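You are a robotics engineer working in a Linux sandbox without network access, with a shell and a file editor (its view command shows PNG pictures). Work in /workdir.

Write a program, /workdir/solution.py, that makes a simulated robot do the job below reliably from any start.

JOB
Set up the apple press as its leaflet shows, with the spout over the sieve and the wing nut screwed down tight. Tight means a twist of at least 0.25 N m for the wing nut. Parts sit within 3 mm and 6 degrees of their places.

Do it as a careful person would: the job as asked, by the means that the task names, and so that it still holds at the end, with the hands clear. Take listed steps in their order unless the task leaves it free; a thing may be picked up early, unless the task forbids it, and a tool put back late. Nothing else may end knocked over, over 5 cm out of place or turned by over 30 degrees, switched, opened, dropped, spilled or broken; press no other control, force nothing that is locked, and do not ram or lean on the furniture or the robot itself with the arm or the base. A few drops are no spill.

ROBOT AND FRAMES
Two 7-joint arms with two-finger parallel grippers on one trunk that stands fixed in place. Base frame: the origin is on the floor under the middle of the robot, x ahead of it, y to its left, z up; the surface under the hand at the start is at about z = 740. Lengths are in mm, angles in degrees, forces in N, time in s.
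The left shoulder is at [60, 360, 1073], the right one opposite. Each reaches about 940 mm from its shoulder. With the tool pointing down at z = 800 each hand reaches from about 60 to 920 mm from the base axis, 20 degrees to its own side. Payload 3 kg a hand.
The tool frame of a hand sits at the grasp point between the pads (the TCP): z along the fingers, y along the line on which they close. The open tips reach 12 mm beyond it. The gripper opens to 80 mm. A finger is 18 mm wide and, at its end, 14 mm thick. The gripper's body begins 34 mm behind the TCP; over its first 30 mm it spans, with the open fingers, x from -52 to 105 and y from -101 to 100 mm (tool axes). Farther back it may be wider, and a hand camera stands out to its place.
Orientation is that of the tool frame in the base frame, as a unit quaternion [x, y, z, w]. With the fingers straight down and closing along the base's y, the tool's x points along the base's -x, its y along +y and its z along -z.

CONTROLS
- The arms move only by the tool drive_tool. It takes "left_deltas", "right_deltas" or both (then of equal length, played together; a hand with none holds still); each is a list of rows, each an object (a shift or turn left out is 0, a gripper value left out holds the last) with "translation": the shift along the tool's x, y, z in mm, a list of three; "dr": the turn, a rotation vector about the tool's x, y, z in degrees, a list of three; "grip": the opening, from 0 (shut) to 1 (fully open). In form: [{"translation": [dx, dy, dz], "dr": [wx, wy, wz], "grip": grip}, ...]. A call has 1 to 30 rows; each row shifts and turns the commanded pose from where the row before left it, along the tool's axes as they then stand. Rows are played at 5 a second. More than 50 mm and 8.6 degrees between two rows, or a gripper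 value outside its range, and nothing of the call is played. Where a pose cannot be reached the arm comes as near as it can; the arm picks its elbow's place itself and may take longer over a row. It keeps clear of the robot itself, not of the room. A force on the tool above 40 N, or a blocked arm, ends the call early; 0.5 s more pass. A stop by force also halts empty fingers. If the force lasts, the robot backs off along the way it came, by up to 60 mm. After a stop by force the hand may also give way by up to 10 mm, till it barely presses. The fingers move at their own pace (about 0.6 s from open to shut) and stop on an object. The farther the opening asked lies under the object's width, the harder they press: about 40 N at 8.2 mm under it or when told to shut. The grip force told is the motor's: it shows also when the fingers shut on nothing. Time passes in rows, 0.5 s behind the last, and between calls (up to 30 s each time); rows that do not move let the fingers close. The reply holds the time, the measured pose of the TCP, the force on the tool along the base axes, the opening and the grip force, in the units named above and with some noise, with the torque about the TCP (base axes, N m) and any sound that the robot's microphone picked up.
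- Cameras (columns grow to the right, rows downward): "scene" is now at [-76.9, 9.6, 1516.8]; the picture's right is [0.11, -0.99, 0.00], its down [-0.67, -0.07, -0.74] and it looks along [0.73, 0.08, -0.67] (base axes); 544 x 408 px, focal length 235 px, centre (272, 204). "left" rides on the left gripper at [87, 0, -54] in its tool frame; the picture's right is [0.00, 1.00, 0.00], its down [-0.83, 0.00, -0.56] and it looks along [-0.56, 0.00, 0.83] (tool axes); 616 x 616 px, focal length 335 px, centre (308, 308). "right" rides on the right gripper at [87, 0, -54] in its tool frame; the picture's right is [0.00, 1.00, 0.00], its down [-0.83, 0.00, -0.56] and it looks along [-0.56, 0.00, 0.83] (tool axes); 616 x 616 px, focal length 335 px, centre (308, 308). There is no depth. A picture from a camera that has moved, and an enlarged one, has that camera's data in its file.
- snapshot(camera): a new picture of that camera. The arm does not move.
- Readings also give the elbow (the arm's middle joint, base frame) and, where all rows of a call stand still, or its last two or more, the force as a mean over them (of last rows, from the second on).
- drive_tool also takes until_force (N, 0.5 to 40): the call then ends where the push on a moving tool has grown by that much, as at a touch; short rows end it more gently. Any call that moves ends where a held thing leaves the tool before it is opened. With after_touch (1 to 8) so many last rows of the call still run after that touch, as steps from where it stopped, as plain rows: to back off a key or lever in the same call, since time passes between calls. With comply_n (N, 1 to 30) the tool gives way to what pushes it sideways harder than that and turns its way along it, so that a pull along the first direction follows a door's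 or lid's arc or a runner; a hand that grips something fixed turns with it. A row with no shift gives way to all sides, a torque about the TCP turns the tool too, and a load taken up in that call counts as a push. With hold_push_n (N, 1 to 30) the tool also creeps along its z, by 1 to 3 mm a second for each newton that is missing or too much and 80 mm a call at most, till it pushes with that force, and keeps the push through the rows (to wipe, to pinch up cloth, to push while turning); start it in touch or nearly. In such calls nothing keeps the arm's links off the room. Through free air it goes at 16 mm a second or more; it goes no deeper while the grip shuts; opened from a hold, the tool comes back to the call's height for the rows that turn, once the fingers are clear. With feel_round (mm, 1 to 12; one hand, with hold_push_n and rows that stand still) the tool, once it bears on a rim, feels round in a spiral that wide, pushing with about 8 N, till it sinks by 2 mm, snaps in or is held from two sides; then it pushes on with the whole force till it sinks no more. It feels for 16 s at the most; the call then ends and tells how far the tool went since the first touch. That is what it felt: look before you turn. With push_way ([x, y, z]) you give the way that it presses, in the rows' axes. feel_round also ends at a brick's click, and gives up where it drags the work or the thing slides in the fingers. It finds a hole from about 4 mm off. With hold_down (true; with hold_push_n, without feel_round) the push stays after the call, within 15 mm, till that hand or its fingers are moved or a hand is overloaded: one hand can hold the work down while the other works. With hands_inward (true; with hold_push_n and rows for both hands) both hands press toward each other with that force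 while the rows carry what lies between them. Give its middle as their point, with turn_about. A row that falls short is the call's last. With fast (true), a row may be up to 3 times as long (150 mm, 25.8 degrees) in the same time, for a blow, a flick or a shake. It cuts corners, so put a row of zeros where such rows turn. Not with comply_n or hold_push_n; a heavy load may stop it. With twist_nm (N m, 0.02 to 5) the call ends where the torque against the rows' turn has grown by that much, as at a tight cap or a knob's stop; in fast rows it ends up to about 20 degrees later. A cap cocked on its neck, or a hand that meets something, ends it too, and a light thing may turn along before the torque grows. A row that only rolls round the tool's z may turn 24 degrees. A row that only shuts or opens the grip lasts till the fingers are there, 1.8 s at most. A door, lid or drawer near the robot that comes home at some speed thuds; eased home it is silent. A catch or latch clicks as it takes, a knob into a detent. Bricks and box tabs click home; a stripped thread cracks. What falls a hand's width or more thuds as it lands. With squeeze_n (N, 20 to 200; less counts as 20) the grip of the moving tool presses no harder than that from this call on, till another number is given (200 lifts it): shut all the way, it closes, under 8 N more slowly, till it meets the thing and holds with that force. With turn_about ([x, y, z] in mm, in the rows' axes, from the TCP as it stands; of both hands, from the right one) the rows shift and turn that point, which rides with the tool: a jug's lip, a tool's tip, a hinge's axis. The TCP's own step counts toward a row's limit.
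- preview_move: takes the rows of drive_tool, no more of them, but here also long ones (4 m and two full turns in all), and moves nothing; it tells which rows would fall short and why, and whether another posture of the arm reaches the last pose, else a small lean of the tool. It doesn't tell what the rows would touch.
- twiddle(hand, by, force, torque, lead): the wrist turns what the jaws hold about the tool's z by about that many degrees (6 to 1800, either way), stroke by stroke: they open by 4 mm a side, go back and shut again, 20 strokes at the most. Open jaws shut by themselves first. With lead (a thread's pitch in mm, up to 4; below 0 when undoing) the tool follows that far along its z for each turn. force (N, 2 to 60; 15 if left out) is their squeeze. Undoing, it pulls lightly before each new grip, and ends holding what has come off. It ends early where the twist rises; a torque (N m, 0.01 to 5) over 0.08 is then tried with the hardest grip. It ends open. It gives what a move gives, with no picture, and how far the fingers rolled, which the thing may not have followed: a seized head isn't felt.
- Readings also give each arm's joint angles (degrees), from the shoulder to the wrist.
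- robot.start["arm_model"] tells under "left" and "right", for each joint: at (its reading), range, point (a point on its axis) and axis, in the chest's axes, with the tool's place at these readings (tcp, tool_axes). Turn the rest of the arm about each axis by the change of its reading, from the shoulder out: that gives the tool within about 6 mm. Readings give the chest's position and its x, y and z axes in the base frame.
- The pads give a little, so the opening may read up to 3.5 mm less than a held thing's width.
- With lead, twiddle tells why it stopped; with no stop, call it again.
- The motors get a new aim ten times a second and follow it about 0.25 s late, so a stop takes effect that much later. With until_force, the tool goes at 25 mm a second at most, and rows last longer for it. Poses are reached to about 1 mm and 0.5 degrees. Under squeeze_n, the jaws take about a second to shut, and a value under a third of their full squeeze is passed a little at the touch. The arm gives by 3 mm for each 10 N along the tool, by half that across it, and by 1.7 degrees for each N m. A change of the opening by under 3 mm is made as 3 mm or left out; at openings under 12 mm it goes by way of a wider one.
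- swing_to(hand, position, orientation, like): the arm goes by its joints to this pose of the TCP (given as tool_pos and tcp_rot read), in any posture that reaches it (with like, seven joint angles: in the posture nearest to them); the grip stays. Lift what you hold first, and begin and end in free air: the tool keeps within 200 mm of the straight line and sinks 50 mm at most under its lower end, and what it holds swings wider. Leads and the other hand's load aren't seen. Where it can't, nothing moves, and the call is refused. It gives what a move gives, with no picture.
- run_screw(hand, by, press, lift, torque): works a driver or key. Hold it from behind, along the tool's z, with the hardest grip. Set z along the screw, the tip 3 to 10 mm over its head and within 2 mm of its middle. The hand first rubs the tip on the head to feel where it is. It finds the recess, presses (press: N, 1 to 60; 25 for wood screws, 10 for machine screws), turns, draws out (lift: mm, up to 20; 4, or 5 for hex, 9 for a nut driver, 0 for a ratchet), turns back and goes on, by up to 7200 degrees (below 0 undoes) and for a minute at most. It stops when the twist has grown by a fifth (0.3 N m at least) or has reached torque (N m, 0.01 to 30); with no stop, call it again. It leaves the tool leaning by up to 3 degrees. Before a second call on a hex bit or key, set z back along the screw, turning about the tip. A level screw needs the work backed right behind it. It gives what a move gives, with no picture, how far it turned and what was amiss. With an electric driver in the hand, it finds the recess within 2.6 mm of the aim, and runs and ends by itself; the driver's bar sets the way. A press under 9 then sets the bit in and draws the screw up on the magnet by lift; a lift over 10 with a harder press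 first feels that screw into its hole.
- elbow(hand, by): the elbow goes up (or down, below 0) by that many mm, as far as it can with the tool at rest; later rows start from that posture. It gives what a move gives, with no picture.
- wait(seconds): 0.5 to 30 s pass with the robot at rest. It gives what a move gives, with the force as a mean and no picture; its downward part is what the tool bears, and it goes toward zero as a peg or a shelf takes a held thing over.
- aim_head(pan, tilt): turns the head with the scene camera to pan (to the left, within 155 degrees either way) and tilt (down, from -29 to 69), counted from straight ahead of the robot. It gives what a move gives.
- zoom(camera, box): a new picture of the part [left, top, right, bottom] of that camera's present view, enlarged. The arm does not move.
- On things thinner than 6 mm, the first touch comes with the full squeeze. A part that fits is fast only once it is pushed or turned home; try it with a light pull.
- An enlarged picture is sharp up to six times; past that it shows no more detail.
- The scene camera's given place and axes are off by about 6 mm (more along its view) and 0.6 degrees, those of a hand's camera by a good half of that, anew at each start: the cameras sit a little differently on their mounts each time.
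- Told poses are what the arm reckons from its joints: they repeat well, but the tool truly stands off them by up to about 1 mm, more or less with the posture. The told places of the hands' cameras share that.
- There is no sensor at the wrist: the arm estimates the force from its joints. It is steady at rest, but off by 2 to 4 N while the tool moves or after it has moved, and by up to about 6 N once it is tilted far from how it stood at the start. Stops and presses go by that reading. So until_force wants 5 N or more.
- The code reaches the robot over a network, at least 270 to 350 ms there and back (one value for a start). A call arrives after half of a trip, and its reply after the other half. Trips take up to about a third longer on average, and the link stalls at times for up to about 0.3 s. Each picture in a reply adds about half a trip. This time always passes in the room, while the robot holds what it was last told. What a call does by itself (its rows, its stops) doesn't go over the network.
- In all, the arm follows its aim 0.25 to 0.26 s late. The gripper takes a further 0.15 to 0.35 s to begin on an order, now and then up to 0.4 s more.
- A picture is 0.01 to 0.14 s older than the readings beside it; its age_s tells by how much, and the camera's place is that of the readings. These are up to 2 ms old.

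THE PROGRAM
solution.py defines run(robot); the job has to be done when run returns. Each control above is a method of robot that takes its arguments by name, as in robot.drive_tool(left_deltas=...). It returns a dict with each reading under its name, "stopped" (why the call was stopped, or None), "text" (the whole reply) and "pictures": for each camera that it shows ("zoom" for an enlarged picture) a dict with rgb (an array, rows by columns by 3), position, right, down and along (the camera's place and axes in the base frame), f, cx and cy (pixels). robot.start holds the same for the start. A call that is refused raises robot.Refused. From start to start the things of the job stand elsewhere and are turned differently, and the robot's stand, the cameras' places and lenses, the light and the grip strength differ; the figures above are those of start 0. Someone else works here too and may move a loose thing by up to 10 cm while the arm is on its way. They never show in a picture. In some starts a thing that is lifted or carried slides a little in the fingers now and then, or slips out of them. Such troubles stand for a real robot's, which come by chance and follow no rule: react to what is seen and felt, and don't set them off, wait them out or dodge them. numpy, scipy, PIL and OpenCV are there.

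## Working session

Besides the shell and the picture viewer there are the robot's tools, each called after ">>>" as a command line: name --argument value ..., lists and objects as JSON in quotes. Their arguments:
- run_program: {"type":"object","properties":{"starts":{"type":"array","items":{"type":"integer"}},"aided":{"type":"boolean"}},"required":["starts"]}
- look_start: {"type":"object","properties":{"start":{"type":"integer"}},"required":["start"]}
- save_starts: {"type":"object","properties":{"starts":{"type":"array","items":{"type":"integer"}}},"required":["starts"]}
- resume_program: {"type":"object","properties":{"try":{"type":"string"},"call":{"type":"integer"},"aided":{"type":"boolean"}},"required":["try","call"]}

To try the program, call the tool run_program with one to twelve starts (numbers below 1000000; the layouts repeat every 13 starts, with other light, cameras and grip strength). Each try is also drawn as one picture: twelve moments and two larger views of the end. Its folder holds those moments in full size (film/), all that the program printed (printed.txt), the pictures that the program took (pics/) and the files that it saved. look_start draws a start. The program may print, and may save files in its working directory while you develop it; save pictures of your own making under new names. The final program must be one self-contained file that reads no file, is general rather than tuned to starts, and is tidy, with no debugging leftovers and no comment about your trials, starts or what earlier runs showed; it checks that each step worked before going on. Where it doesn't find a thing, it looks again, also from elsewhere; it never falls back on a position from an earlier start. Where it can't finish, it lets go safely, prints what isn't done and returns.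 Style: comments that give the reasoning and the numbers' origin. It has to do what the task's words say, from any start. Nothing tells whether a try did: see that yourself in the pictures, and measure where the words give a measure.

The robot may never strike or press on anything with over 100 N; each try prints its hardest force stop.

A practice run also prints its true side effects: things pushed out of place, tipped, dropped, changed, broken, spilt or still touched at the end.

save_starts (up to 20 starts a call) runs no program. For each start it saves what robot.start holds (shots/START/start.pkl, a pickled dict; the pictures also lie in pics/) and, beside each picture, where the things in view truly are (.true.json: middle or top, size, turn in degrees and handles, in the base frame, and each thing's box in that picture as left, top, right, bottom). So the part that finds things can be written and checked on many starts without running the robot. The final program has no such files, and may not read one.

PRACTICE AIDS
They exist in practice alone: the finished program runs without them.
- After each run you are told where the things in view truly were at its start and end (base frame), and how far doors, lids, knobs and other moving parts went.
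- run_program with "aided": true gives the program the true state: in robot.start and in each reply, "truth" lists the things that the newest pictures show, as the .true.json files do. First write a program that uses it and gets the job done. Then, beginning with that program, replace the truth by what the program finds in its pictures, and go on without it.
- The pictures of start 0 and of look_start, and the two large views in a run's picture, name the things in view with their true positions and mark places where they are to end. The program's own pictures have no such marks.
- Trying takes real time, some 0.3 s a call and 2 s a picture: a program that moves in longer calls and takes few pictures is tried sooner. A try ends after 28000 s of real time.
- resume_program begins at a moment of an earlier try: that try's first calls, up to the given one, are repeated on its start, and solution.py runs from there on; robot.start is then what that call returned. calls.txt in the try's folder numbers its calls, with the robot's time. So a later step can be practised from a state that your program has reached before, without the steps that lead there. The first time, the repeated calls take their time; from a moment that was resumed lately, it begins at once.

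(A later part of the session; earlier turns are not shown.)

>>> run_program --starts '[1035,1036,1037,1038,1039,1040,1041,1042,1043,1044,1045,1046]' --aided false

```text
start 1035: the program ran to its end; ended at 6528 s after 1891 calls; force stops 0; side effects: none; picture: runs/081_start1035/film.png
truly, at the start (base frame, mm): press stand middle [619.0, 42.0, 873.0], turned -91.0 degrees; juice beaker middle [621.0, 210.0, 765.0], turned -100.0 degrees; juice sieve middle [530.0, 240.0, 753.0], turned 0.0 degrees; drip pan middle [836.0, 259.0, 751.0], turned 78.0 degrees; slatted cage middle [850.0, -63.0, 780.0], turned -73.0 degrees; apple pulp bag middle [674.0, 330.0, 776.0], turned -108.0 degrees; half-moon board middle [687.0, -252.0, 756.0], turned -94.0 degrees; apple pulp bag middle [871.0, 443.0, 776.0], turned 109.0 degrees; half-moon board middle [877.0, -289.0, 756.0], turned 126.0 degrees; pressing block middle [571.0, -105.0, 750.0], turned -90.0 degrees; pressing block middle [593.0, -480.0, 750.0], turned 63.0 degrees; pressing block middle [591.0, -365.0, 750.0], turned 81.0 degrees; pressing block middle [547.0, -223.0, 750.0], turned 78.0 degrees; pressure plate middle [733.0, -458.0, 750.0], turned -62.0 degrees; wing nut middle [581.0, 505.0, 755.0], turned -2.0 degrees
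truly, at the end (base frame, mm): press stand middle [619.0, 42.0, 873.0], turned -91.0 degrees; juice beaker middle [546.0, 43.0, 783.0], turned -87.0 degrees; juice sieve middle [545.0, 43.0, 803.0], turned -32.0 degrees; drip pan middle [637.0, 41.0, 831.0], turned -91.0 degrees; slatted cage middle [648.0, 42.0, 863.0], turned -145.0 degrees; half-moon board middle [621.0, 42.0, 911.0], turned 89.0 degrees; apple pulp bag middle [621.0, 42.0, 859.0], turned 88.0 degrees; half-moon board middle [677.0, 41.0, 911.0], turned -91.0 degrees; pressing block middle [672.0, 42.0, 957.0], turned -91.0 degrees; pressing block middle [648.0, 19.0, 937.0], turned 179.0 degrees; pressing block middle [627.0, 42.0, 957.0], turned 88.0 degrees; pressing block middle [649.0, 66.0, 937.0], turned 178.0 degrees; pressure plate middle [650.0, 41.0, 977.0], turned -31.0 degrees; wing nut middle [667.0, 144.0, 760.0], turned 15.0 degrees
Looking again: a drip pan slipped out of the fingers.
Looking again: a drip pan slipped out of the fingers.
Looking again: a pulp bag slipped out of the fingers.
Looking again: a wing nut slipped out of the fingers.
Looking again: the fingers did not meet a wing nut.
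Looking again: the fingers met something on their way to a wing nut.
Looking again: the fingers met something on their way to a wing nut.
Looking again: the fingers met something on their way to a wing nut.
Looking again: the fingers met something on their way to a wing nut.
Giving up: the fingers met something on their way to a wing nut. Not done: placing a wing nut, tightening the nut.

start 1036: the program ran to its end; ended at 2003 s after 727 calls; force stops 0; side effects: press nut on the floor; picture: runs/081_start1036/film.png
truly, at the start (base frame, mm): press stand middle [594.0, 63.0, 873.0], turned -96.0 degrees; juice beaker middle [555.0, 370.0, 765.0], turned -180.0 degrees; juice sieve middle [481.0, 217.0, 753.0], turned 142.0 degrees; drip pan middle [694.0, 269.0, 751.0], turned -91.0 degrees; slatted cage middle [755.0, -123.0, 780.0], turned 84.0 degrees; apple pulp bag middle [638.0, 501.0, 776.0], turned 148.0 degrees; half-moon board middle [639.0, -340.0, 756.0], turned -87.0 degrees; apple pulp bag middle [769.0, 431.0, 776.0], turned 112.0 degrees; half-moon board middle [842.0, -261.0, 756.0], turned 34.0 degrees; pressing block middle [613.0, -239.0, 750.0], turned 153.0 degrees; pressing block middle [720.0, -459.0, 750.0], turned -155.0 degrees; pressing block middle [635.0, -110.0, 750.0], turned -84.0 degrees; pressing block middle [527.0, -148.0, 750.0], turned 156.0 degrees; pressure plate middle [553.0, -343.0, 750.0], turned -93.0 degrees; wing nut middle [530.0, 495.0, 755.0], turned -84.0 degrees
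truly, at the end (base frame, mm): press stand middle [594.0, 63.0, 873.0], turned -96.0 degrees; juice beaker middle [522.0, 70.0, 783.0], turned 37.0 degrees; juice sieve middle [522.0, 71.0, 803.0], turned 81.0 degrees; drip pan middle [614.0, 61.0, 831.0], turned -96.0 degrees; slatted cage middle [625.0, 59.0, 863.0], turned -77.0 degrees; apple pulp bag middle [598.0, 64.0, 859.0], turned 81.0 degrees; half-moon board middle [597.0, 63.0, 911.0], turned 83.0 degrees; apple pulp bag middle [652.0, 56.0, 859.0], turned -95.0 degrees; half-moon board middle [651.0, 57.0, 911.0], turned -97.0 degrees; pressing block middle [628.0, 82.0, 937.0], turned -7.0 degrees; pressing block middle [647.0, 58.0, 957.0], turned -96.0 degrees; pressing block middle [601.0, 61.0, 957.0], turned -96.0 degrees; pressing block middle [621.0, 37.0, 937.0], turned -6.0 degrees; pressure plate middle [624.0, 59.0, 977.0], turned -52.0 degrees
Looking again: the fingers did not close on a beaker as they should.
Looking again: a beaker slipped out of the fingers.
Looking again: a pulp bag slipped out of the fingers.
Looking again: a wing nut slipped out of the fingers.
Looking again: a wing nut was not found.
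Looking again: a wing nut was not found.
Looking again: a wing nut was not found.
Looking again: a wing nut was not found.
Giving up: a wing nut was not found. Not done: placing a wing nut, tightening the nut.

start 1037: the program ran to its end; ended at 1624 s after 629 calls; force stops 0; side effects: none; picture: runs/081_start1037/film.png
truly, at the start (base frame, mm): press stand middle [577.0, 53.0, 873.0], turned -86.0 degrees; juice beaker middle [505.0, 498.0, 765.0], turned 88.0 degrees; juice sieve middle [542.0, 291.0, 753.0], turned -93.0 degrees; drip pan middle [785.0, 258.0, 751.0], turned -94.0 degrees; slatted cage middle [791.0, -158.0, 780.0], turned 42.0 degrees; apple pulp bag middle [619.0, 197.0, 776.0], turned -177.0 degrees; half-moon board middle [671.0, -472.0, 756.0], turned -176.0 degrees; apple pulp bag middle [754.0, 433.0, 776.0], turned 110.0 degrees; half-moon board middle [775.0, -357.0, 756.0], turned 101.0 degrees; pressing block middle [493.0, -146.0, 750.0], turned -85.0 degrees; pressing block middle [454.0, -254.0, 750.0], turned -81.0 degrees; pressing block middle [587.0, -174.0, 750.0], turned 134.0 degrees; pressing block middle [609.0, -285.0, 750.0], turned 115.0 degrees; pressure plate middle [511.0, -379.0, 750.0], turned 161.0 degrees; wing nut middle [583.0, 457.0, 755.0], turned 90.0 degrees
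truly, at the end (base frame, mm): press stand middle [577.0, 53.0, 873.0], turned -86.0 degrees; juice beaker middle [504.0, 47.0, 783.0], turned -43.0 degrees; juice sieve middle [503.0, 47.0, 803.0], turned -81.0 degrees; drip pan middle [596.0, 54.0, 831.0], turned -86.0 degrees; slatted cage middle [607.0, 55.0, 863.0], turned 41.0 degrees; apple pulp bag middle [633.0, 58.0, 859.0], turned -86.0 degrees; half-moon board middle [634.0, 56.0, 911.0], turned -86.0 degrees; apple pulp bag middle [580.0, 52.0, 859.0], turned 94.0 degrees; half-moon board middle [579.0, 53.0, 911.0], turned 94.0 degrees; pressing block middle [605.0, 79.0, 937.0], turned 2.0 degrees; pressing block middle [629.0, 57.0, 957.0], turned -87.0 degrees; pressing block middle [609.0, 32.0, 937.0], turned 3.0 degrees; pressing block middle [584.0, 55.0, 957.0], turned 93.0 degrees; pressure plate middle [606.0, 55.0, 977.0], turned -137.0 degrees; wing nut middle [607.0, 55.0, 1007.0], turned -96.0 degrees
Looking again: the fingers did not close on a sieve as they should.
The press is set up and the nut is tight.

start 1038: the program ran to its end; ended at 1817 s after 724 calls; force stops 0; side effects: none; picture: runs/081_start1038/film.png
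truly, at the start (base frame, mm): press stand middle [666.0, 89.0, 873.0], turned -90.0 degrees; juice beaker middle [525.0, 244.0, 765.0], turned 20.0 degrees; juice sieve middle [523.0, 375.0, 753.0], turned 129.0 degrees; drip pan middle [698.0, 300.0, 751.0], turned -82.0 degrees; slatted cage middle [706.0, -125.0, 780.0], turned -15.0 degrees; apple pulp bag middle [644.0, 474.0, 776.0], turned -91.0 degrees; half-moon board middle [647.0, -288.0, 756.0], turned -83.0 degrees; apple pulp bag middle [861.0, 468.0, 776.0], turned 163.0 degrees; half-moon board middle [730.0, -343.0, 756.0], turned 86.0 degrees; pressing block middle [513.0, -66.0, 750.0], turned -106.0 degrees; pressing block middle [503.0, -192.0, 750.0], turned -168.0 degrees; pressing block middle [460.0, -282.0, 750.0], turned 85.0 degrees; pressing block middle [578.0, -383.0, 750.0], turned -10.0 degrees; pressure plate middle [545.0, -278.0, 750.0], turned -151.0 degrees; wing nut middle [505.0, 486.0, 755.0], turned -101.0 degrees; press leaflet middle [984.0, 102.0, 873.0], turned -85.0 degrees
truly, at the end (base frame, mm): press stand middle [666.0, 89.0, 873.0], turned -90.0 degrees; juice beaker middle [593.0, 90.0, 783.0], turned -10.0 degrees; juice sieve middle [594.0, 90.0, 803.0], turned 8.0 degrees; drip pan middle [684.0, 89.0, 831.0], turned -90.0 degrees; slatted cage middle [695.0, 89.0, 863.0], turned -140.0 degrees; apple pulp bag middle [668.0, 90.0, 859.0], turned 90.0 degrees; half-moon board middle [723.0, 88.0, 911.0], turned -90.0 degrees; half-moon board middle [669.0, 88.0, 911.0], turned 89.0 degrees; pressing block middle [696.0, 66.0, 937.0], turned 179.0 degrees; pressing block middle [719.0, 89.0, 957.0], turned -91.0 degrees; pressing block middle [673.0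, 90.0, 957.0], turned 90.0 degrees; pressing block middle [696.0, 112.0, 937.0], turned 180.0 degrees; pressure plate middle [695.0, 89.0, 977.0], turned -136.0 degrees; wing nut middle [696.0, 89.0, 1007.0], turned -109.0 degrees
Looking again: a pulp bag slipped out of the fingers.
Looking again: a block slipped out of the fingers.
The press is set up and the nut is tight.

start 1039: the program ran to its end; ended at 1160 s after 443 calls; force stops 0; side effects: none; picture: runs/081_start1039/film.png
truly, at the start (base frame, mm): press stand middle [641.0, -29.0, 873.0], turned 95.0 degrees; juice beaker middle [517.0, 218.0, 765.0], turned 31.0 degrees; juice sieve middle [756.0, 348.0, 753.0], turned -83.0 degrees; drip pan middle [798.0, 210.0, 751.0], turned 91.0 degrees; slatted cage middle [756.0, -214.0, 780.0], turned -4.0 degrees; apple pulp bag middle [632.0, 215.0, 776.0], turned 75.0 degrees; half-moon board middle [663.0, -442.0, 756.0], turned -162.0 degrees; apple pulp bag middle [817.0, 465.0, 776.0], turned -146.0 degrees; half-moon board middle [868.0, -362.0, 756.0], turned 79.0 degrees; pressing block middle [639.0, -235.0, 750.0], turned 99.0 degrees; pressing block middle [468.0, -21.0, 750.0], turned 103.0 degrees; pressing block middle [517.0, -187.0, 750.0], turned 111.0 degrees; pressing block middle [580.0, -288.0, 750.0], turned -80.0 degrees; pressure plate middle [461.0, -477.0, 750.0], turned -121.0 degrees; wing nut middle [619.0, 411.0, 755.0], turned -160.0 degrees
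truly, at the end (base frame, mm): press stand middle [641.0, -29.0, 873.0], turned 94.0 degrees; juice beaker middle [713.0, -23.0, 783.0], turned 110.0 degrees; juice sieve middle [713.0, -24.0, 803.0], turned 131.0 degrees; drip pan middle [622.0, -31.0, 831.0], turned 94.0 degrees; slatted cage middle [611.0, -32.0, 863.0], turned 40.0 degrees; apple pulp bag middle [583.0, -35.0, 859.0], turned 94.0 degrees; half-moon board middle [638.0, -30.0, 911.0], turned -85.0 degrees; apple pulp bag middle [637.0, -30.0, 859.0], turned -85.0 degrees; half-moon board middle [583.0, -33.0, 911.0], turned 95.0 degrees; pressing block middle [609.0, -8.0, 937.0], turned 5.0 degrees; pressing block middle [633.0, -31.0, 957.0], turned 95.0 degrees; pressing block middle [588.0, -35.0, 957.0], turned -85.0 degrees; pressing block middle [611.0, -56.0, 937.0], turned -175.0 degrees; pressure plate middle [610.0, -33.0, 977.0], turned -41.0 degrees; wing nut middle [611.0, -32.0, 1007.0], turned -100.0 degrees
The press is set up and the nut is tight.

start 1040: the program ran to its end; ended at 1552 s after 576 calls; force stops 0; side effects: none; picture: runs/081_start1040/film.png
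truly, at the start (base frame, mm): press stand middle [657.0, 27.0, 873.0], turned -89.0 degrees; juice beaker middle [592.0, 168.0, 765.0], turned -175.0 degrees; juice sieve middle [576.0, 280.0, 753.0], turned -87.0 degrees; drip pan middle [747.0, 256.0, 751.0], turned 79.0 degrees; slatted cage middle [761.0, -158.0, 780.0], turned -16.0 degrees; apple pulp bag middle [638.0, 513.0, 776.0], turned -144.0 degrees; half-moon board middle [703.0, -326.0, 756.0], turned -89.0 degrees; apple pulp bag middle [833.0, 457.0, 776.0], turned -78.0 degrees; half-moon board middle [902.0, -286.0, 756.0], turned 115.0 degrees; pressing block middle [506.0, -28.0, 750.0], turned 89.0 degrees; pressing block middle [853.0, -28.0, 750.0], turned -32.0 degrees; pressing block middle [581.0, -236.0, 750.0], turned -11.0 degrees; pressing block middle [921.0, -165.0, 750.0], turned 107.0 degrees; pressure plate middle [615.0, -357.0, 750.0], turned 101.0 degrees; wing nut middle [520.0, 455.0, 755.0], turned 87.0 degrees
truly, at the end (base frame, mm): press stand middle [657.0, 27.0, 873.0], turned -89.0 degrees; juice beaker middle [585.0, 25.0, 783.0], turned 141.0 degrees; juice sieve middle [585.0, 26.0, 803.0], turned -70.0 degrees; drip pan middle [676.0, 26.0, 831.0], turned -89.0 degrees; slatted cage middle [688.0, 27.0, 863.0], turned -179.0 degrees; apple pulp bag middle [660.0, 27.0, 859.0], turned 91.0 degrees; half-moon board middle [660.0, 27.0, 911.0], turned 91.0 degrees; apple pulp bag middle [714.0, 27.0, 859.0], turned -87.0 degrees; half-moon board middle [715.0, 28.0, 911.0], turned -89.0 degrees; pressing block middle [688.0, 5.0, 937.0], turned 1.0 degrees; pressing block middle [710.0, 27.0, 957.0], turned 92.0 degrees; pressing block middle [687.0, 51.0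, 937.0], turned -178.0 degrees; pressing block middle [664.0, 27.0, 957.0], turned 92.0 degrees; pressure plate middle [687.0, 27.0, 977.0], turned 133.0 degrees; wing nut middle [687.0, 27.0, 1007.0], turned 119.0 degrees
The press is set up and the nut is tight.

start 1041: the program ran to its end; ended at 1520 s after 598 calls; force stops 0; side effects: none; picture: runs/081_start1041/film.png
truly, at the start (base frame, mm): press stand middle [580.0, 90.0, 873.0], turned -96.0 degrees; juice beaker middle [794.0, 202.0, 765.0], turned -84.0 degrees; juice sieve middle [496.0, 487.0, 753.0], turned 29.0 degrees; drip pan middle [645.0, 324.0, 751.0], turned -91.0 degrees; slatted cage middle [839.0, -210.0, 780.0], turned -39.0 degrees; apple pulp bag middle [623.0, 565.0, 776.0], turned -42.0 degrees; half-moon board middle [593.0, -390.0, 756.0], turned -63.0 degrees; apple pulp bag middle [803.0, 570.0, 776.0], turned -120.0 degrees; half-moon board middle [797.0, 91.0, 756.0], turned -14.0 degrees; pressing block middle [494.0, -323.0, 750.0], turned -95.0 degrees; pressing block middle [534.0, -109.0, 750.0], turned -27.0 degrees; pressing block middle [604.0, -188.0, 750.0], turned 92.0 degrees; pressing block middle [689.0, -96.0, 750.0], turned 50.0 degrees; pressure plate middle [485.0, -204.0, 750.0], turned 6.0 degrees; wing nut middle [475.0, 273.0, 755.0], turned -128.0 degrees
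truly, at the end (base frame, mm): press stand middle [580.0, 90.0, 873.0], turned -96.0 degrees; juice beaker middle [508.0, 98.0, 783.0], turned -76.0 degrees; juice sieve middle [508.0, 98.0, 803.0], turned -113.0 degrees; drip pan middle [598.0, 88.0, 831.0], turned -96.0 degrees; slatted cage middle [610.0, 87.0, 863.0], turned -6.0 degrees; half-moon board middle [583.0, 89.0, 911.0], turned 84.0 degrees; half-moon board middle [638.0, 85.0, 911.0], turned -97.0 degrees; pressing block middle [588.0, 89.0, 957.0], turned -96.0 degrees; pressing block middle [612.0, 110.0, 937.0], turned 174.0 degrees; pressing block middle [608.0, 63.0, 937.0], turned 174.0 degrees; pressing block middle [633.0, 84.0, 957.0], turned 84.0 degrees; pressure plate middle [611.0, 87.0, 977.0], turned 44.0 degrees; wing nut middle [610.0, 87.0, 1007.0], turned -176.0 degrees
Looking again: the fingers did not close on a half-moon board as they should.
Looking again: a wing nut does not seem to be in its place.
The press is set up and the nut is tight.

start 1042: the program ran to its end; ended at 1593 s after 629 calls; force stops 0; side effects: none; picture: runs/081_start1042/film.png
truly, at the start (base frame, mm): press stand middle [594.0, 8.0, 873.0], turned -92.0 degrees; juice beaker middle [496.0, 167.0, 765.0], turned -99.0 degrees; juice sieve middle [535.0, 293.0, 753.0], turned -80.0 degrees; drip pan middle [678.0, 230.0, 751.0], turned -91.0 degrees; slatted cage middle [747.0, -192.0, 780.0], turned -64.0 degrees; apple pulp bag middle [674.0, 384.0, 776.0], turned -72.0 degrees; half-moon board middle [747.0, -500.0, 756.0], turned 62.0 degrees; apple pulp bag middle [823.0, 362.0, 776.0], turned -76.0 degrees; half-moon board middle [681.0, -343.0, 756.0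], turned -164.0 degrees; pressing block middle [552.0, -148.0, 750.0], turned 180.0 degrees; pressing block middle [510.0, -394.0, 750.0], turned -27.0 degrees; pressing block middle [522.0, -237.0, 750.0], turned 51.0 degrees; pressing block middle [553.0, -316.0, 750.0], turned 6.0 degrees; pressure plate middle [556.0, -522.0, 750.0], turned 84.0 degrees; wing nut middle [513.0, 447.0, 755.0], turned 115.0 degrees
truly, at the end (base frame, mm): press stand middle [594.0, 8.0, 873.0], turned -92.0 degrees; juice beaker middle [522.0, 11.0, 783.0], turned -115.0 degrees; juice sieve middle [522.0, 11.0, 803.0], turned 158.0 degrees; drip pan middle [612.0, 7.0, 831.0], turned -92.0 degrees; slatted cage middle [624.0, 8.0, 863.0], turned 125.0 degrees; apple pulp bag middle [597.0, 8.0, 859.0], turned 88.0 degrees; half-moon board middle [596.0, 7.0, 911.0], turned 89.0 degrees; apple pulp bag middle [652.0, 7.0, 859.0], turned -91.0 degrees; half-moon board middle [651.0, 6.0, 911.0], turned -91.0 degrees; pressing block middle [601.0, 9.0, 957.0], turned -91.0 degrees; pressing block middle [624.0, -15.0, 937.0], turned 179.0 degrees; pressing block middle [647.0, 7.0, 957.0], turned 89.0 degrees; pressing block middle [624.0, 31.0, 937.0], turned 179.0 degrees; pressure plate middle [624.0, 8.0, 977.0], turned 124.0 degrees; wing nut middle [624.0, 8.0, 1007.0], turned 91.0 degrees
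Looking again: a cage slipped out of the fingers.
Looking again: a pulp bag slipped out of the fingers.
The press is set up and the nut is tight.

start 1043: the program ran to its end; ended at 1354 s after 535 calls; force stops 0; side effects: none; picture: runs/081_start1043/film.png
truly, at the start (base frame, mm): press stand middle [625.0, 120.0, 873.0], turned 90.0 degrees; juice beaker middle [536.0, 307.0, 765.0], turned 79.0 degrees; juice sieve middle [540.0, 445.0, 753.0], turned -80.0 degrees; drip pan middle [698.0, 354.0, 751.0], turned -97.0 degrees; slatted cage middle [783.0, -52.0, 780.0], turned -93.0 degrees; apple pulp bag middle [736.0, 544.0, 776.0], turned -94.0 degrees; half-moon board middle [659.0, -282.0, 756.0], turned 3.0 degrees; apple pulp bag middle [923.0, 422.0, 776.0], turned -98.0 degrees; half-moon board middle [836.0, 156.0, 756.0], turned 29.0 degrees; pressing block middle [685.0, -194.0, 750.0], turned 54.0 degrees; pressing block middle [674.0, -85.0, 750.0], turned -113.0 degrees; pressing block middle [853.0, -183.0, 750.0], turned -44.0 degrees; pressing block middle [758.0, -363.0, 750.0], turned 8.0 degrees; pressure plate middle [577.0, -182.0, 750.0], turned -132.0 degrees; wing nut middle [645.0, 561.0, 755.0], turned 150.0 degrees
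truly, at the end (base frame, mm): press stand middle [625.0, 120.0, 873.0], turned 90.0 degrees; juice beaker middle [697.0, 121.0, 783.0], turned 109.0 degrees; juice sieve middle [698.0, 122.0, 803.0], turned -64.0 degrees; drip pan middle [606.0, 120.0, 831.0], turned 91.0 degrees; slatted cage middle [596.0, 120.0, 863.0], turned -36.0 degrees; apple pulp bag middle [623.0, 121.0, 859.0], turned -90.0 degrees; half-moon board middle [623.0, 119.0, 911.0], turned -90.0 degrees; apple pulp bag middle [568.0, 120.0, 859.0], turned 90.0 degrees; half-moon board middle [568.0, 120.0, 911.0], turned 91.0 degrees; pressing block middle [595.0, 98.0, 937.0], turned -180.0 degrees; pressing block middle [618.0, 119.0, 957.0], turned -89.0 degrees; pressing block middle [596.0, 144.0, 937.0], turned 0.0 degrees; pressing block middle [572.0, 119.0, 957.0], turned 90.0 degrees; pressure plate middle [595.0, 119.0, 977.0], turned -102.0 degrees; wing nut middle [595.0, 120.0, 1007.0], turned 106.0 degrees
Looking again: the fingers met something on their way to a block.
The press is set up and the nut is tight.

start 1044: the program ran to its end; ended at 1290 s after 496 calls; force stops 0; side effects: none; picture: runs/081_start1044/film.png
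truly, at the start (base frame, mm): press stand middle [655.0, 90.0, 873.0], turned -90.0 degrees; juice beaker middle [564.0, 260.0, 765.0], turned 38.0 degrees; juice sieve middle [564.0, 358.0, 753.0], turned 175.0 degrees; drip pan middle [723.0, 329.0, 751.0], turned -94.0 degrees; slatted cage middle [742.0, -98.0, 780.0], turned -96.0 degrees; apple pulp bag middle [682.0, 553.0, 776.0], turned -127.0 degrees; half-moon board middle [703.0, -240.0, 756.0], turned 134.0 degrees; apple pulp bag middle [895.0, 483.0, 776.0], turned -177.0 degrees; half-moon board middle [828.0, -296.0, 756.0], turned -77.0 degrees; pressing block middle [577.0, -48.0, 750.0], turned -8.0 degrees; pressing block middle [815.0, 39.0, 750.0], turned -83.0 degrees; pressing block middle [565.0, -158.0, 750.0], turned -51.0 degrees; pressing block middle [555.0, -340.0, 750.0], turned 125.0 degrees; pressure plate middle [707.0, -351.0, 750.0], turned -90.0 degrees; wing nut middle [563.0, 514.0, 755.0], turned -130.0 degrees
truly, at the end (base frame, mm): press stand middle [655.0, 90.0, 873.0], turned -90.0 degrees; juice beaker middle [582.0, 89.0, 783.0], turned 54.0 degrees; juice sieve middle [582.0, 89.0, 803.0], turned 176.0 degrees; drip pan middle [673.0, 89.0, 831.0], turned -90.0 degrees; slatted cage middle [684.0, 89.0, 863.0], turned -75.0 degrees; apple pulp bag middle [658.0, 89.0, 859.0], turned 90.0 degrees; half-moon board middle [657.0, 90.0, 911.0], turned 90.0 degrees; apple pulp bag middle [712.0, 89.0, 859.0], turned -92.0 degrees; half-moon board middle [713.0, 89.0, 911.0], turned -91.0 degrees; pressing block middle [708.0, 89.0, 957.0], turned 89.0 degrees; pressing block middle [663.0, 90.0, 957.0], turned -91.0 degrees; pressing block middle [685.0, 66.0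, 937.0], turned 179.0 degrees; pressing block middle [686.0, 112.0, 937.0], turned -1.0 degrees; pressure plate middle [685.0, 89.0, 977.0], turned -46.0 degrees; wing nut middle [685.0, 90.0, 1007.0], turned -112.0 degrees
The press is set up and the nut is tight.

start 1045: the program ran to its end; ended at 1271 s after 511 calls; force stops 0; side effects: none; picture: runs/081_start1045/film.png
truly, at the start (base frame, mm): press stand middle [648.0, 49.0, 873.0], turned -105.0 degrees; juice beaker middle [560.0, 249.0, 765.0], turned -120.0 degrees; juice sieve middle [596.0, 529.0, 753.0], turned -169.0 degrees; drip pan middle [752.0, 266.0, 751.0], turned -90.0 degrees; slatted cage middle [879.0, -17.0, 780.0], turned 169.0 degrees; apple pulp bag middle [575.0, 361.0, 776.0], turned -117.0 degrees; half-moon board middle [903.0, -246.0, 756.0], turned -54.0 degrees; apple pulp bag middle [738.0, 452.0, 776.0], turned -29.0 degrees; half-moon board middle [751.0, -228.0, 756.0], turned 83.0 degrees; pressing block middle [652.0, -145.0, 750.0], turned -23.0 degrees; pressing block middle [624.0, -292.0, 750.0], turned 16.0 degrees; pressing block middle [543.0, -160.0, 750.0], turned 20.0 degrees; pressing block middle [833.0, -386.0, 750.0], turned -114.0 degrees; pressure plate middle [611.0, -405.0, 750.0], turned -39.0 degrees; wing nut middle [880.0, 436.0, 755.0], turned 64.0 degrees
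truly, at the end (base frame, mm): press stand middle [648.0, 49.0, 873.0], turned -105.0 degrees; juice beaker middle [578.0, 68.0, 783.0], turned -121.0 degrees; juice sieve middle [578.0, 69.0, 803.0], turned 161.0 degrees; drip pan middle [667.0, 45.0, 831.0], turned -106.0 degrees; slatted cage middle [677.0, 41.0, 863.0], turned 111.0 degrees; apple pulp bag middle [651.0, 48.0, 859.0], turned 75.0 degrees; half-moon board middle [704.0, 34.0, 911.0], turned -106.0 degrees; apple pulp bag middle [704.0, 34.0, 859.0], turned -105.0 degrees; half-moon board middle [650.0, 47.0, 911.0], turned 75.0 degrees; pressing block middle [699.0, 35.0, 957.0], turned -105.0 degrees; pressing block middle [684.0, 63.0, 937.0], turned 164.0 degrees; pressing block middle [671.0, 18.0, 937.0], turned 165.0 degrees; pressing block middle [655.0, 46.0, 957.0], turned -106.0 degrees; pressure plate middle [677.0, 40.0, 977.0], turned -9.0 degrees; wing nut middle [677.0, 41.0, 1007.0], turned -89.0 degrees
The press is set up and the nut is tight.

start 1046: the program ran to its end; ended at 1752 s after 586 calls; force stops 0; side effects: none; picture: runs/081_start1046/film.png
truly, at the start (base frame, mm): press stand middle [595.0, 104.0, 873.0], turned -88.0 degrees; juice beaker middle [516.0, 264.0, 765.0], turned -101.0 degrees; juice sieve middle [827.0, 326.0, 753.0], turned 124.0 degrees; drip pan middle [666.0, 341.0, 751.0], turned -99.0 degrees; slatted cage middle [740.0, -86.0, 780.0], turned -166.0 degrees; apple pulp bag middle [717.0, 511.0, 776.0], turned 134.0 degrees; half-moon board middle [637.0, -245.0, 756.0], turned -95.0 degrees; apple pulp bag middle [958.0, 343.0, 776.0], turned 2.0 degrees; half-moon board middle [696.0, -429.0, 756.0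], turned -147.0 degrees; pressing block middle [790.0, 81.0, 750.0], turned -24.0 degrees; pressing block middle [533.0, -253.0, 750.0], turned -166.0 degrees; pressing block middle [620.0, -111.0, 750.0], turned -69.0 degrees; pressing block middle [759.0, -255.0, 750.0], turned 169.0 degrees; pressure plate middle [513.0, -346.0, 750.0], turned 137.0 degrees; wing nut middle [526.0, 383.0, 755.0], turned -83.0 degrees
truly, at the end (base frame, mm): press stand middle [595.0, 104.0, 873.0], turned -88.0 degrees; juice beaker middle [522.0, 102.0, 783.0], turned -130.0 degrees; juice sieve middle [523.0, 103.0, 803.0], turned -179.0 degrees; drip pan middle [613.0, 105.0, 831.0], turned -88.0 degrees; slatted cage middle [626.0, 106.0, 863.0], turned 1.0 degrees; apple pulp bag middle [597.0, 104.0, 859.0], turned 92.0 degrees; half-moon board middle [637.0, -245.0, 756.0], turned -95.0 degrees; apple pulp bag middle [969.0, 351.0, 765.0], turned -54.0 degrees; half-moon board middle [696.0, -429.0, 756.0], turned -147.0 degrees; pressing block middle [746.0, -58.0, 750.0], turned -22.0 degrees; pressing block middle [533.0, -253.0, 750.0], turned -166.0 degrees; pressing block middle [620.0, -111.0, 750.0], turned -69.0 degrees; pressing block middle [759.0, -255.0, 750.0], turned 169.0 degrees; pressure plate middle [513.0, -346.0, 750.0], turned 137.0 degrees; wing nut middle [526.0, 383.0, 755.0], turned -83.0 degrees
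Looking again: the fingers did not close on a sieve as they should.
Looking again: a cage slipped out of the fingers.
Looking again: a pulp bag slipped out of the fingers.
Looking again: the fingers did not meet a pulp bag.
Looking again: no hand can get at a pulp bag.
Looking again: no hand can get at a pulp bag.
Looking again: no hand can get at a pulp bag.
Looking again: no hand can get at a pulp bag.
Giving up: no hand can get at a pulp bag. Not done: placing a pulp bag, placing a half-moon board, placing a half-moon board, placing a block, placing a block, placing a block, placing a block, placing a pressure plate, placing a wing nut, tightening the nut.
```

```bash
cd /workdir; ls; ls runs | tail -30; cat dev/endchk.py; cat /tmp/e75.txt | head -3; cmp solution.py dev/keep/cand_081.py && echo same
```

```text
dev
pics
runs
shots
solution.py
src
start0
074_start156
075_start1024
075_start1025
075_start1026
075_start1027
075_start1028
075_start1029
075_start1030
075_start1031
075_start1032
075_start1033
075_start1034
075_start152
076_start139
077_start139
078_start141
079_start143
080_start144
081_start1035
081_start1036
081_start1037
081_start1038
081_start1039
081_start1040
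081_start1041
081_start1042
081_start1043
081_start1044
081_start1045
081_start1046
# end poses as reported: stand(x,y,yaw); then kind x y z yaw
import numpy as np,sys,re
PL={'k':[(0,-102.8,783)],'s':[(0,-102.8,803)],'p':[(0,-11.5,831)],'c':[(0,0,863)],'g':[(0,27.4,859),(0,-27.4,859)],'d':[(0,27.4,911),(0,-27.4,911)],'b':[(0,23,957),(0,-23,957),(23,0,937),(-23,0,937)],'l':[(0,0,977)],'n':[(0,0,1007)]}
for line in open(sys.argv[1]):
    name,rest=line.split(':'); items=rest.split(';'); sx,sy,syaw=map(float,items[0].split())
    P=[(i.split()[0],*map(float,i.split()[1:])) for i in items[1:]]
    a=np.radians(syaw); R=np.array([[np.cos(a),-np.sin(a)],[np.sin(a),np.cos(a)]])
    ax=(np.array([sx,sy])+R@(0,30)+np.array([p[1:3] for p in P if p[0]=='n'][0]))/2; out={}
    for k,x,y,z,yaw in P:
        p=np.r_[(np.array([x,y])-ax)@R,z]; e=np.linalg.norm(np.array(PL[k])-p,axis=1); j=e.argmin()
        out[k+str(j)]=(e[j],(yaw-syaw+45)%90-45 if k in 'gdb' else (yaw-syaw+180)%360-180 if k=='p' else 0)
    w=sorted(out,key=lambda k:-out[k][0])[:3]; y=max(out,key=lambda k:abs(out[k][1]))
    print(name,len(out),'parts; worst mm',*[f'{k} {out[k][0]:.1f}' for k in w],'| worst deg',y,out[y][1])
152:594 63 -96;k 522 71 783 0;s 522 71 803 0;p 613 61 831 -96;c 624 59 863 0;g 598 63 859 83;d 651 56 911 -96;g 651 57 859 -95;d 597 64 911 84;b 627 83 937 -6;b 646 58 957 -96;b 601 63 957 -96;b 622 37 937 -6;l 625 59 977 0;n 624 60 1007 0
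1024:577 53 -86;k 504 48 783 0;s 504 48 803 0;p 596 55 831 -86;c 607 55 863 0;g 633 58 859 -86;d 635 56 911 -86;g 579 53 859 94;d 580 52 911 94;b 605 78 937 3;b 630 57 957 -86;b 609 32 937 4;b 584 53 957 94;l 606 54 977 0;n 607 55 1007 0
1025:666 90 -90;k 593 89 783 0;s 593 90 803 0;p 684 90 831 -90;c 697 89 863 0;g 668 90 859 90;d 723 88 911 -91;g 723 90 859 -90;d 668 88 911 90;b 718 90 957 -91;b 696 66 937 0;b 673 90 957 90;b 697 112 937 180;l 695 90 977 0;n 696 89 1007 0
same
```

```bash
cd /workdir; ls runs/081_start1037 runs/081_start1035 | head -60; wc -l src/*
```

```text
runs/081_start1035:
calls.txt
film
film.png
pics
printed.txt
solution.py

runs/081_start1037:
calls.txt
film
film.png
pics
printed.txt
solution.py
   234 src/a_geom.py
   112 src/b_shapes.py
    54 src/c_kinds.py
   437 src/d_vision.py
   210 src/e_arm.py
   305 src/f_plan.py
  1052 src/g_job.py
  2404 total
```

```bash
cd /workdir; cat runs/081_start1037/printed.txt | tail -30; echo ------; cat runs/081_start1035/printed.txt; echo -----; cat runs/081_start1036/printed.txt; echo ----; cat runs/081_start1046/printed.txt; tail -3 runs/081_start1035/calls.txt | cut -c1-200
```

```text
Looking again: the fingers did not close on a sieve as they should.
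The press is set up and the nut is tight.
------
Looking again: a drip pan slipped out of the fingers.
Looking again: a drip pan slipped out of the fingers.
Looking again: a pulp bag slipped out of the fingers.
Looking again: a wing nut slipped out of the fingers.
Looking again: the fingers did not meet a wing nut.
Looking again: the fingers met something on their way to a wing nut.
Looking again: the fingers met something on their way to a wing nut.
Looking again: the fingers met something on their way to a wing nut.
Looking again: the fingers met something on their way to a wing nut.
Giving up: the fingers met something on their way to a wing nut. Not done: placing a wing nut, tightening the nut.
-----
Looking again: the fingers did not close on a beaker as they should.
Looking again: a beaker slipped out of the fingers.
Looking again: a pulp bag slipped out of the fingers.
Looking again: a wing nut slipped out of the fingers.
Looking again: a wing nut was not found.
Looking again: a wing nut was not found.
Looking again: a wing nut was not found.
Looking again: a wing nut was not found.
Giving up: a wing nut was not found. Not done: placing a wing nut, tightening the nut.
----
Looking again: the fingers did not close on a sieve as they should.
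Looking again: a cage slipped out of the fingers.
Looking again: a pulp bag slipped out of the fingers.
Looking again: the fingers did not meet a pulp bag.
Looking again: no hand can get at a pulp bag.
Looking again: no hand can get at a pulp bag.
Looking again: no hand can get at a pulp bag.
Looking again: no hand can get at a pulp bag.
Giving up: no hand can get at a pulp bag. Not done: placing a pulp bag, placing a half-moon board, placing a half-moon board, placing a block, placing a block, placing a block, placing a block, placing a pressure plate, placing a wing nut, tightening the nut.
1889 6522.9 s drive_tool
1890 6526.1 s drive_tool
1891 6527.8 s drive_tool
```

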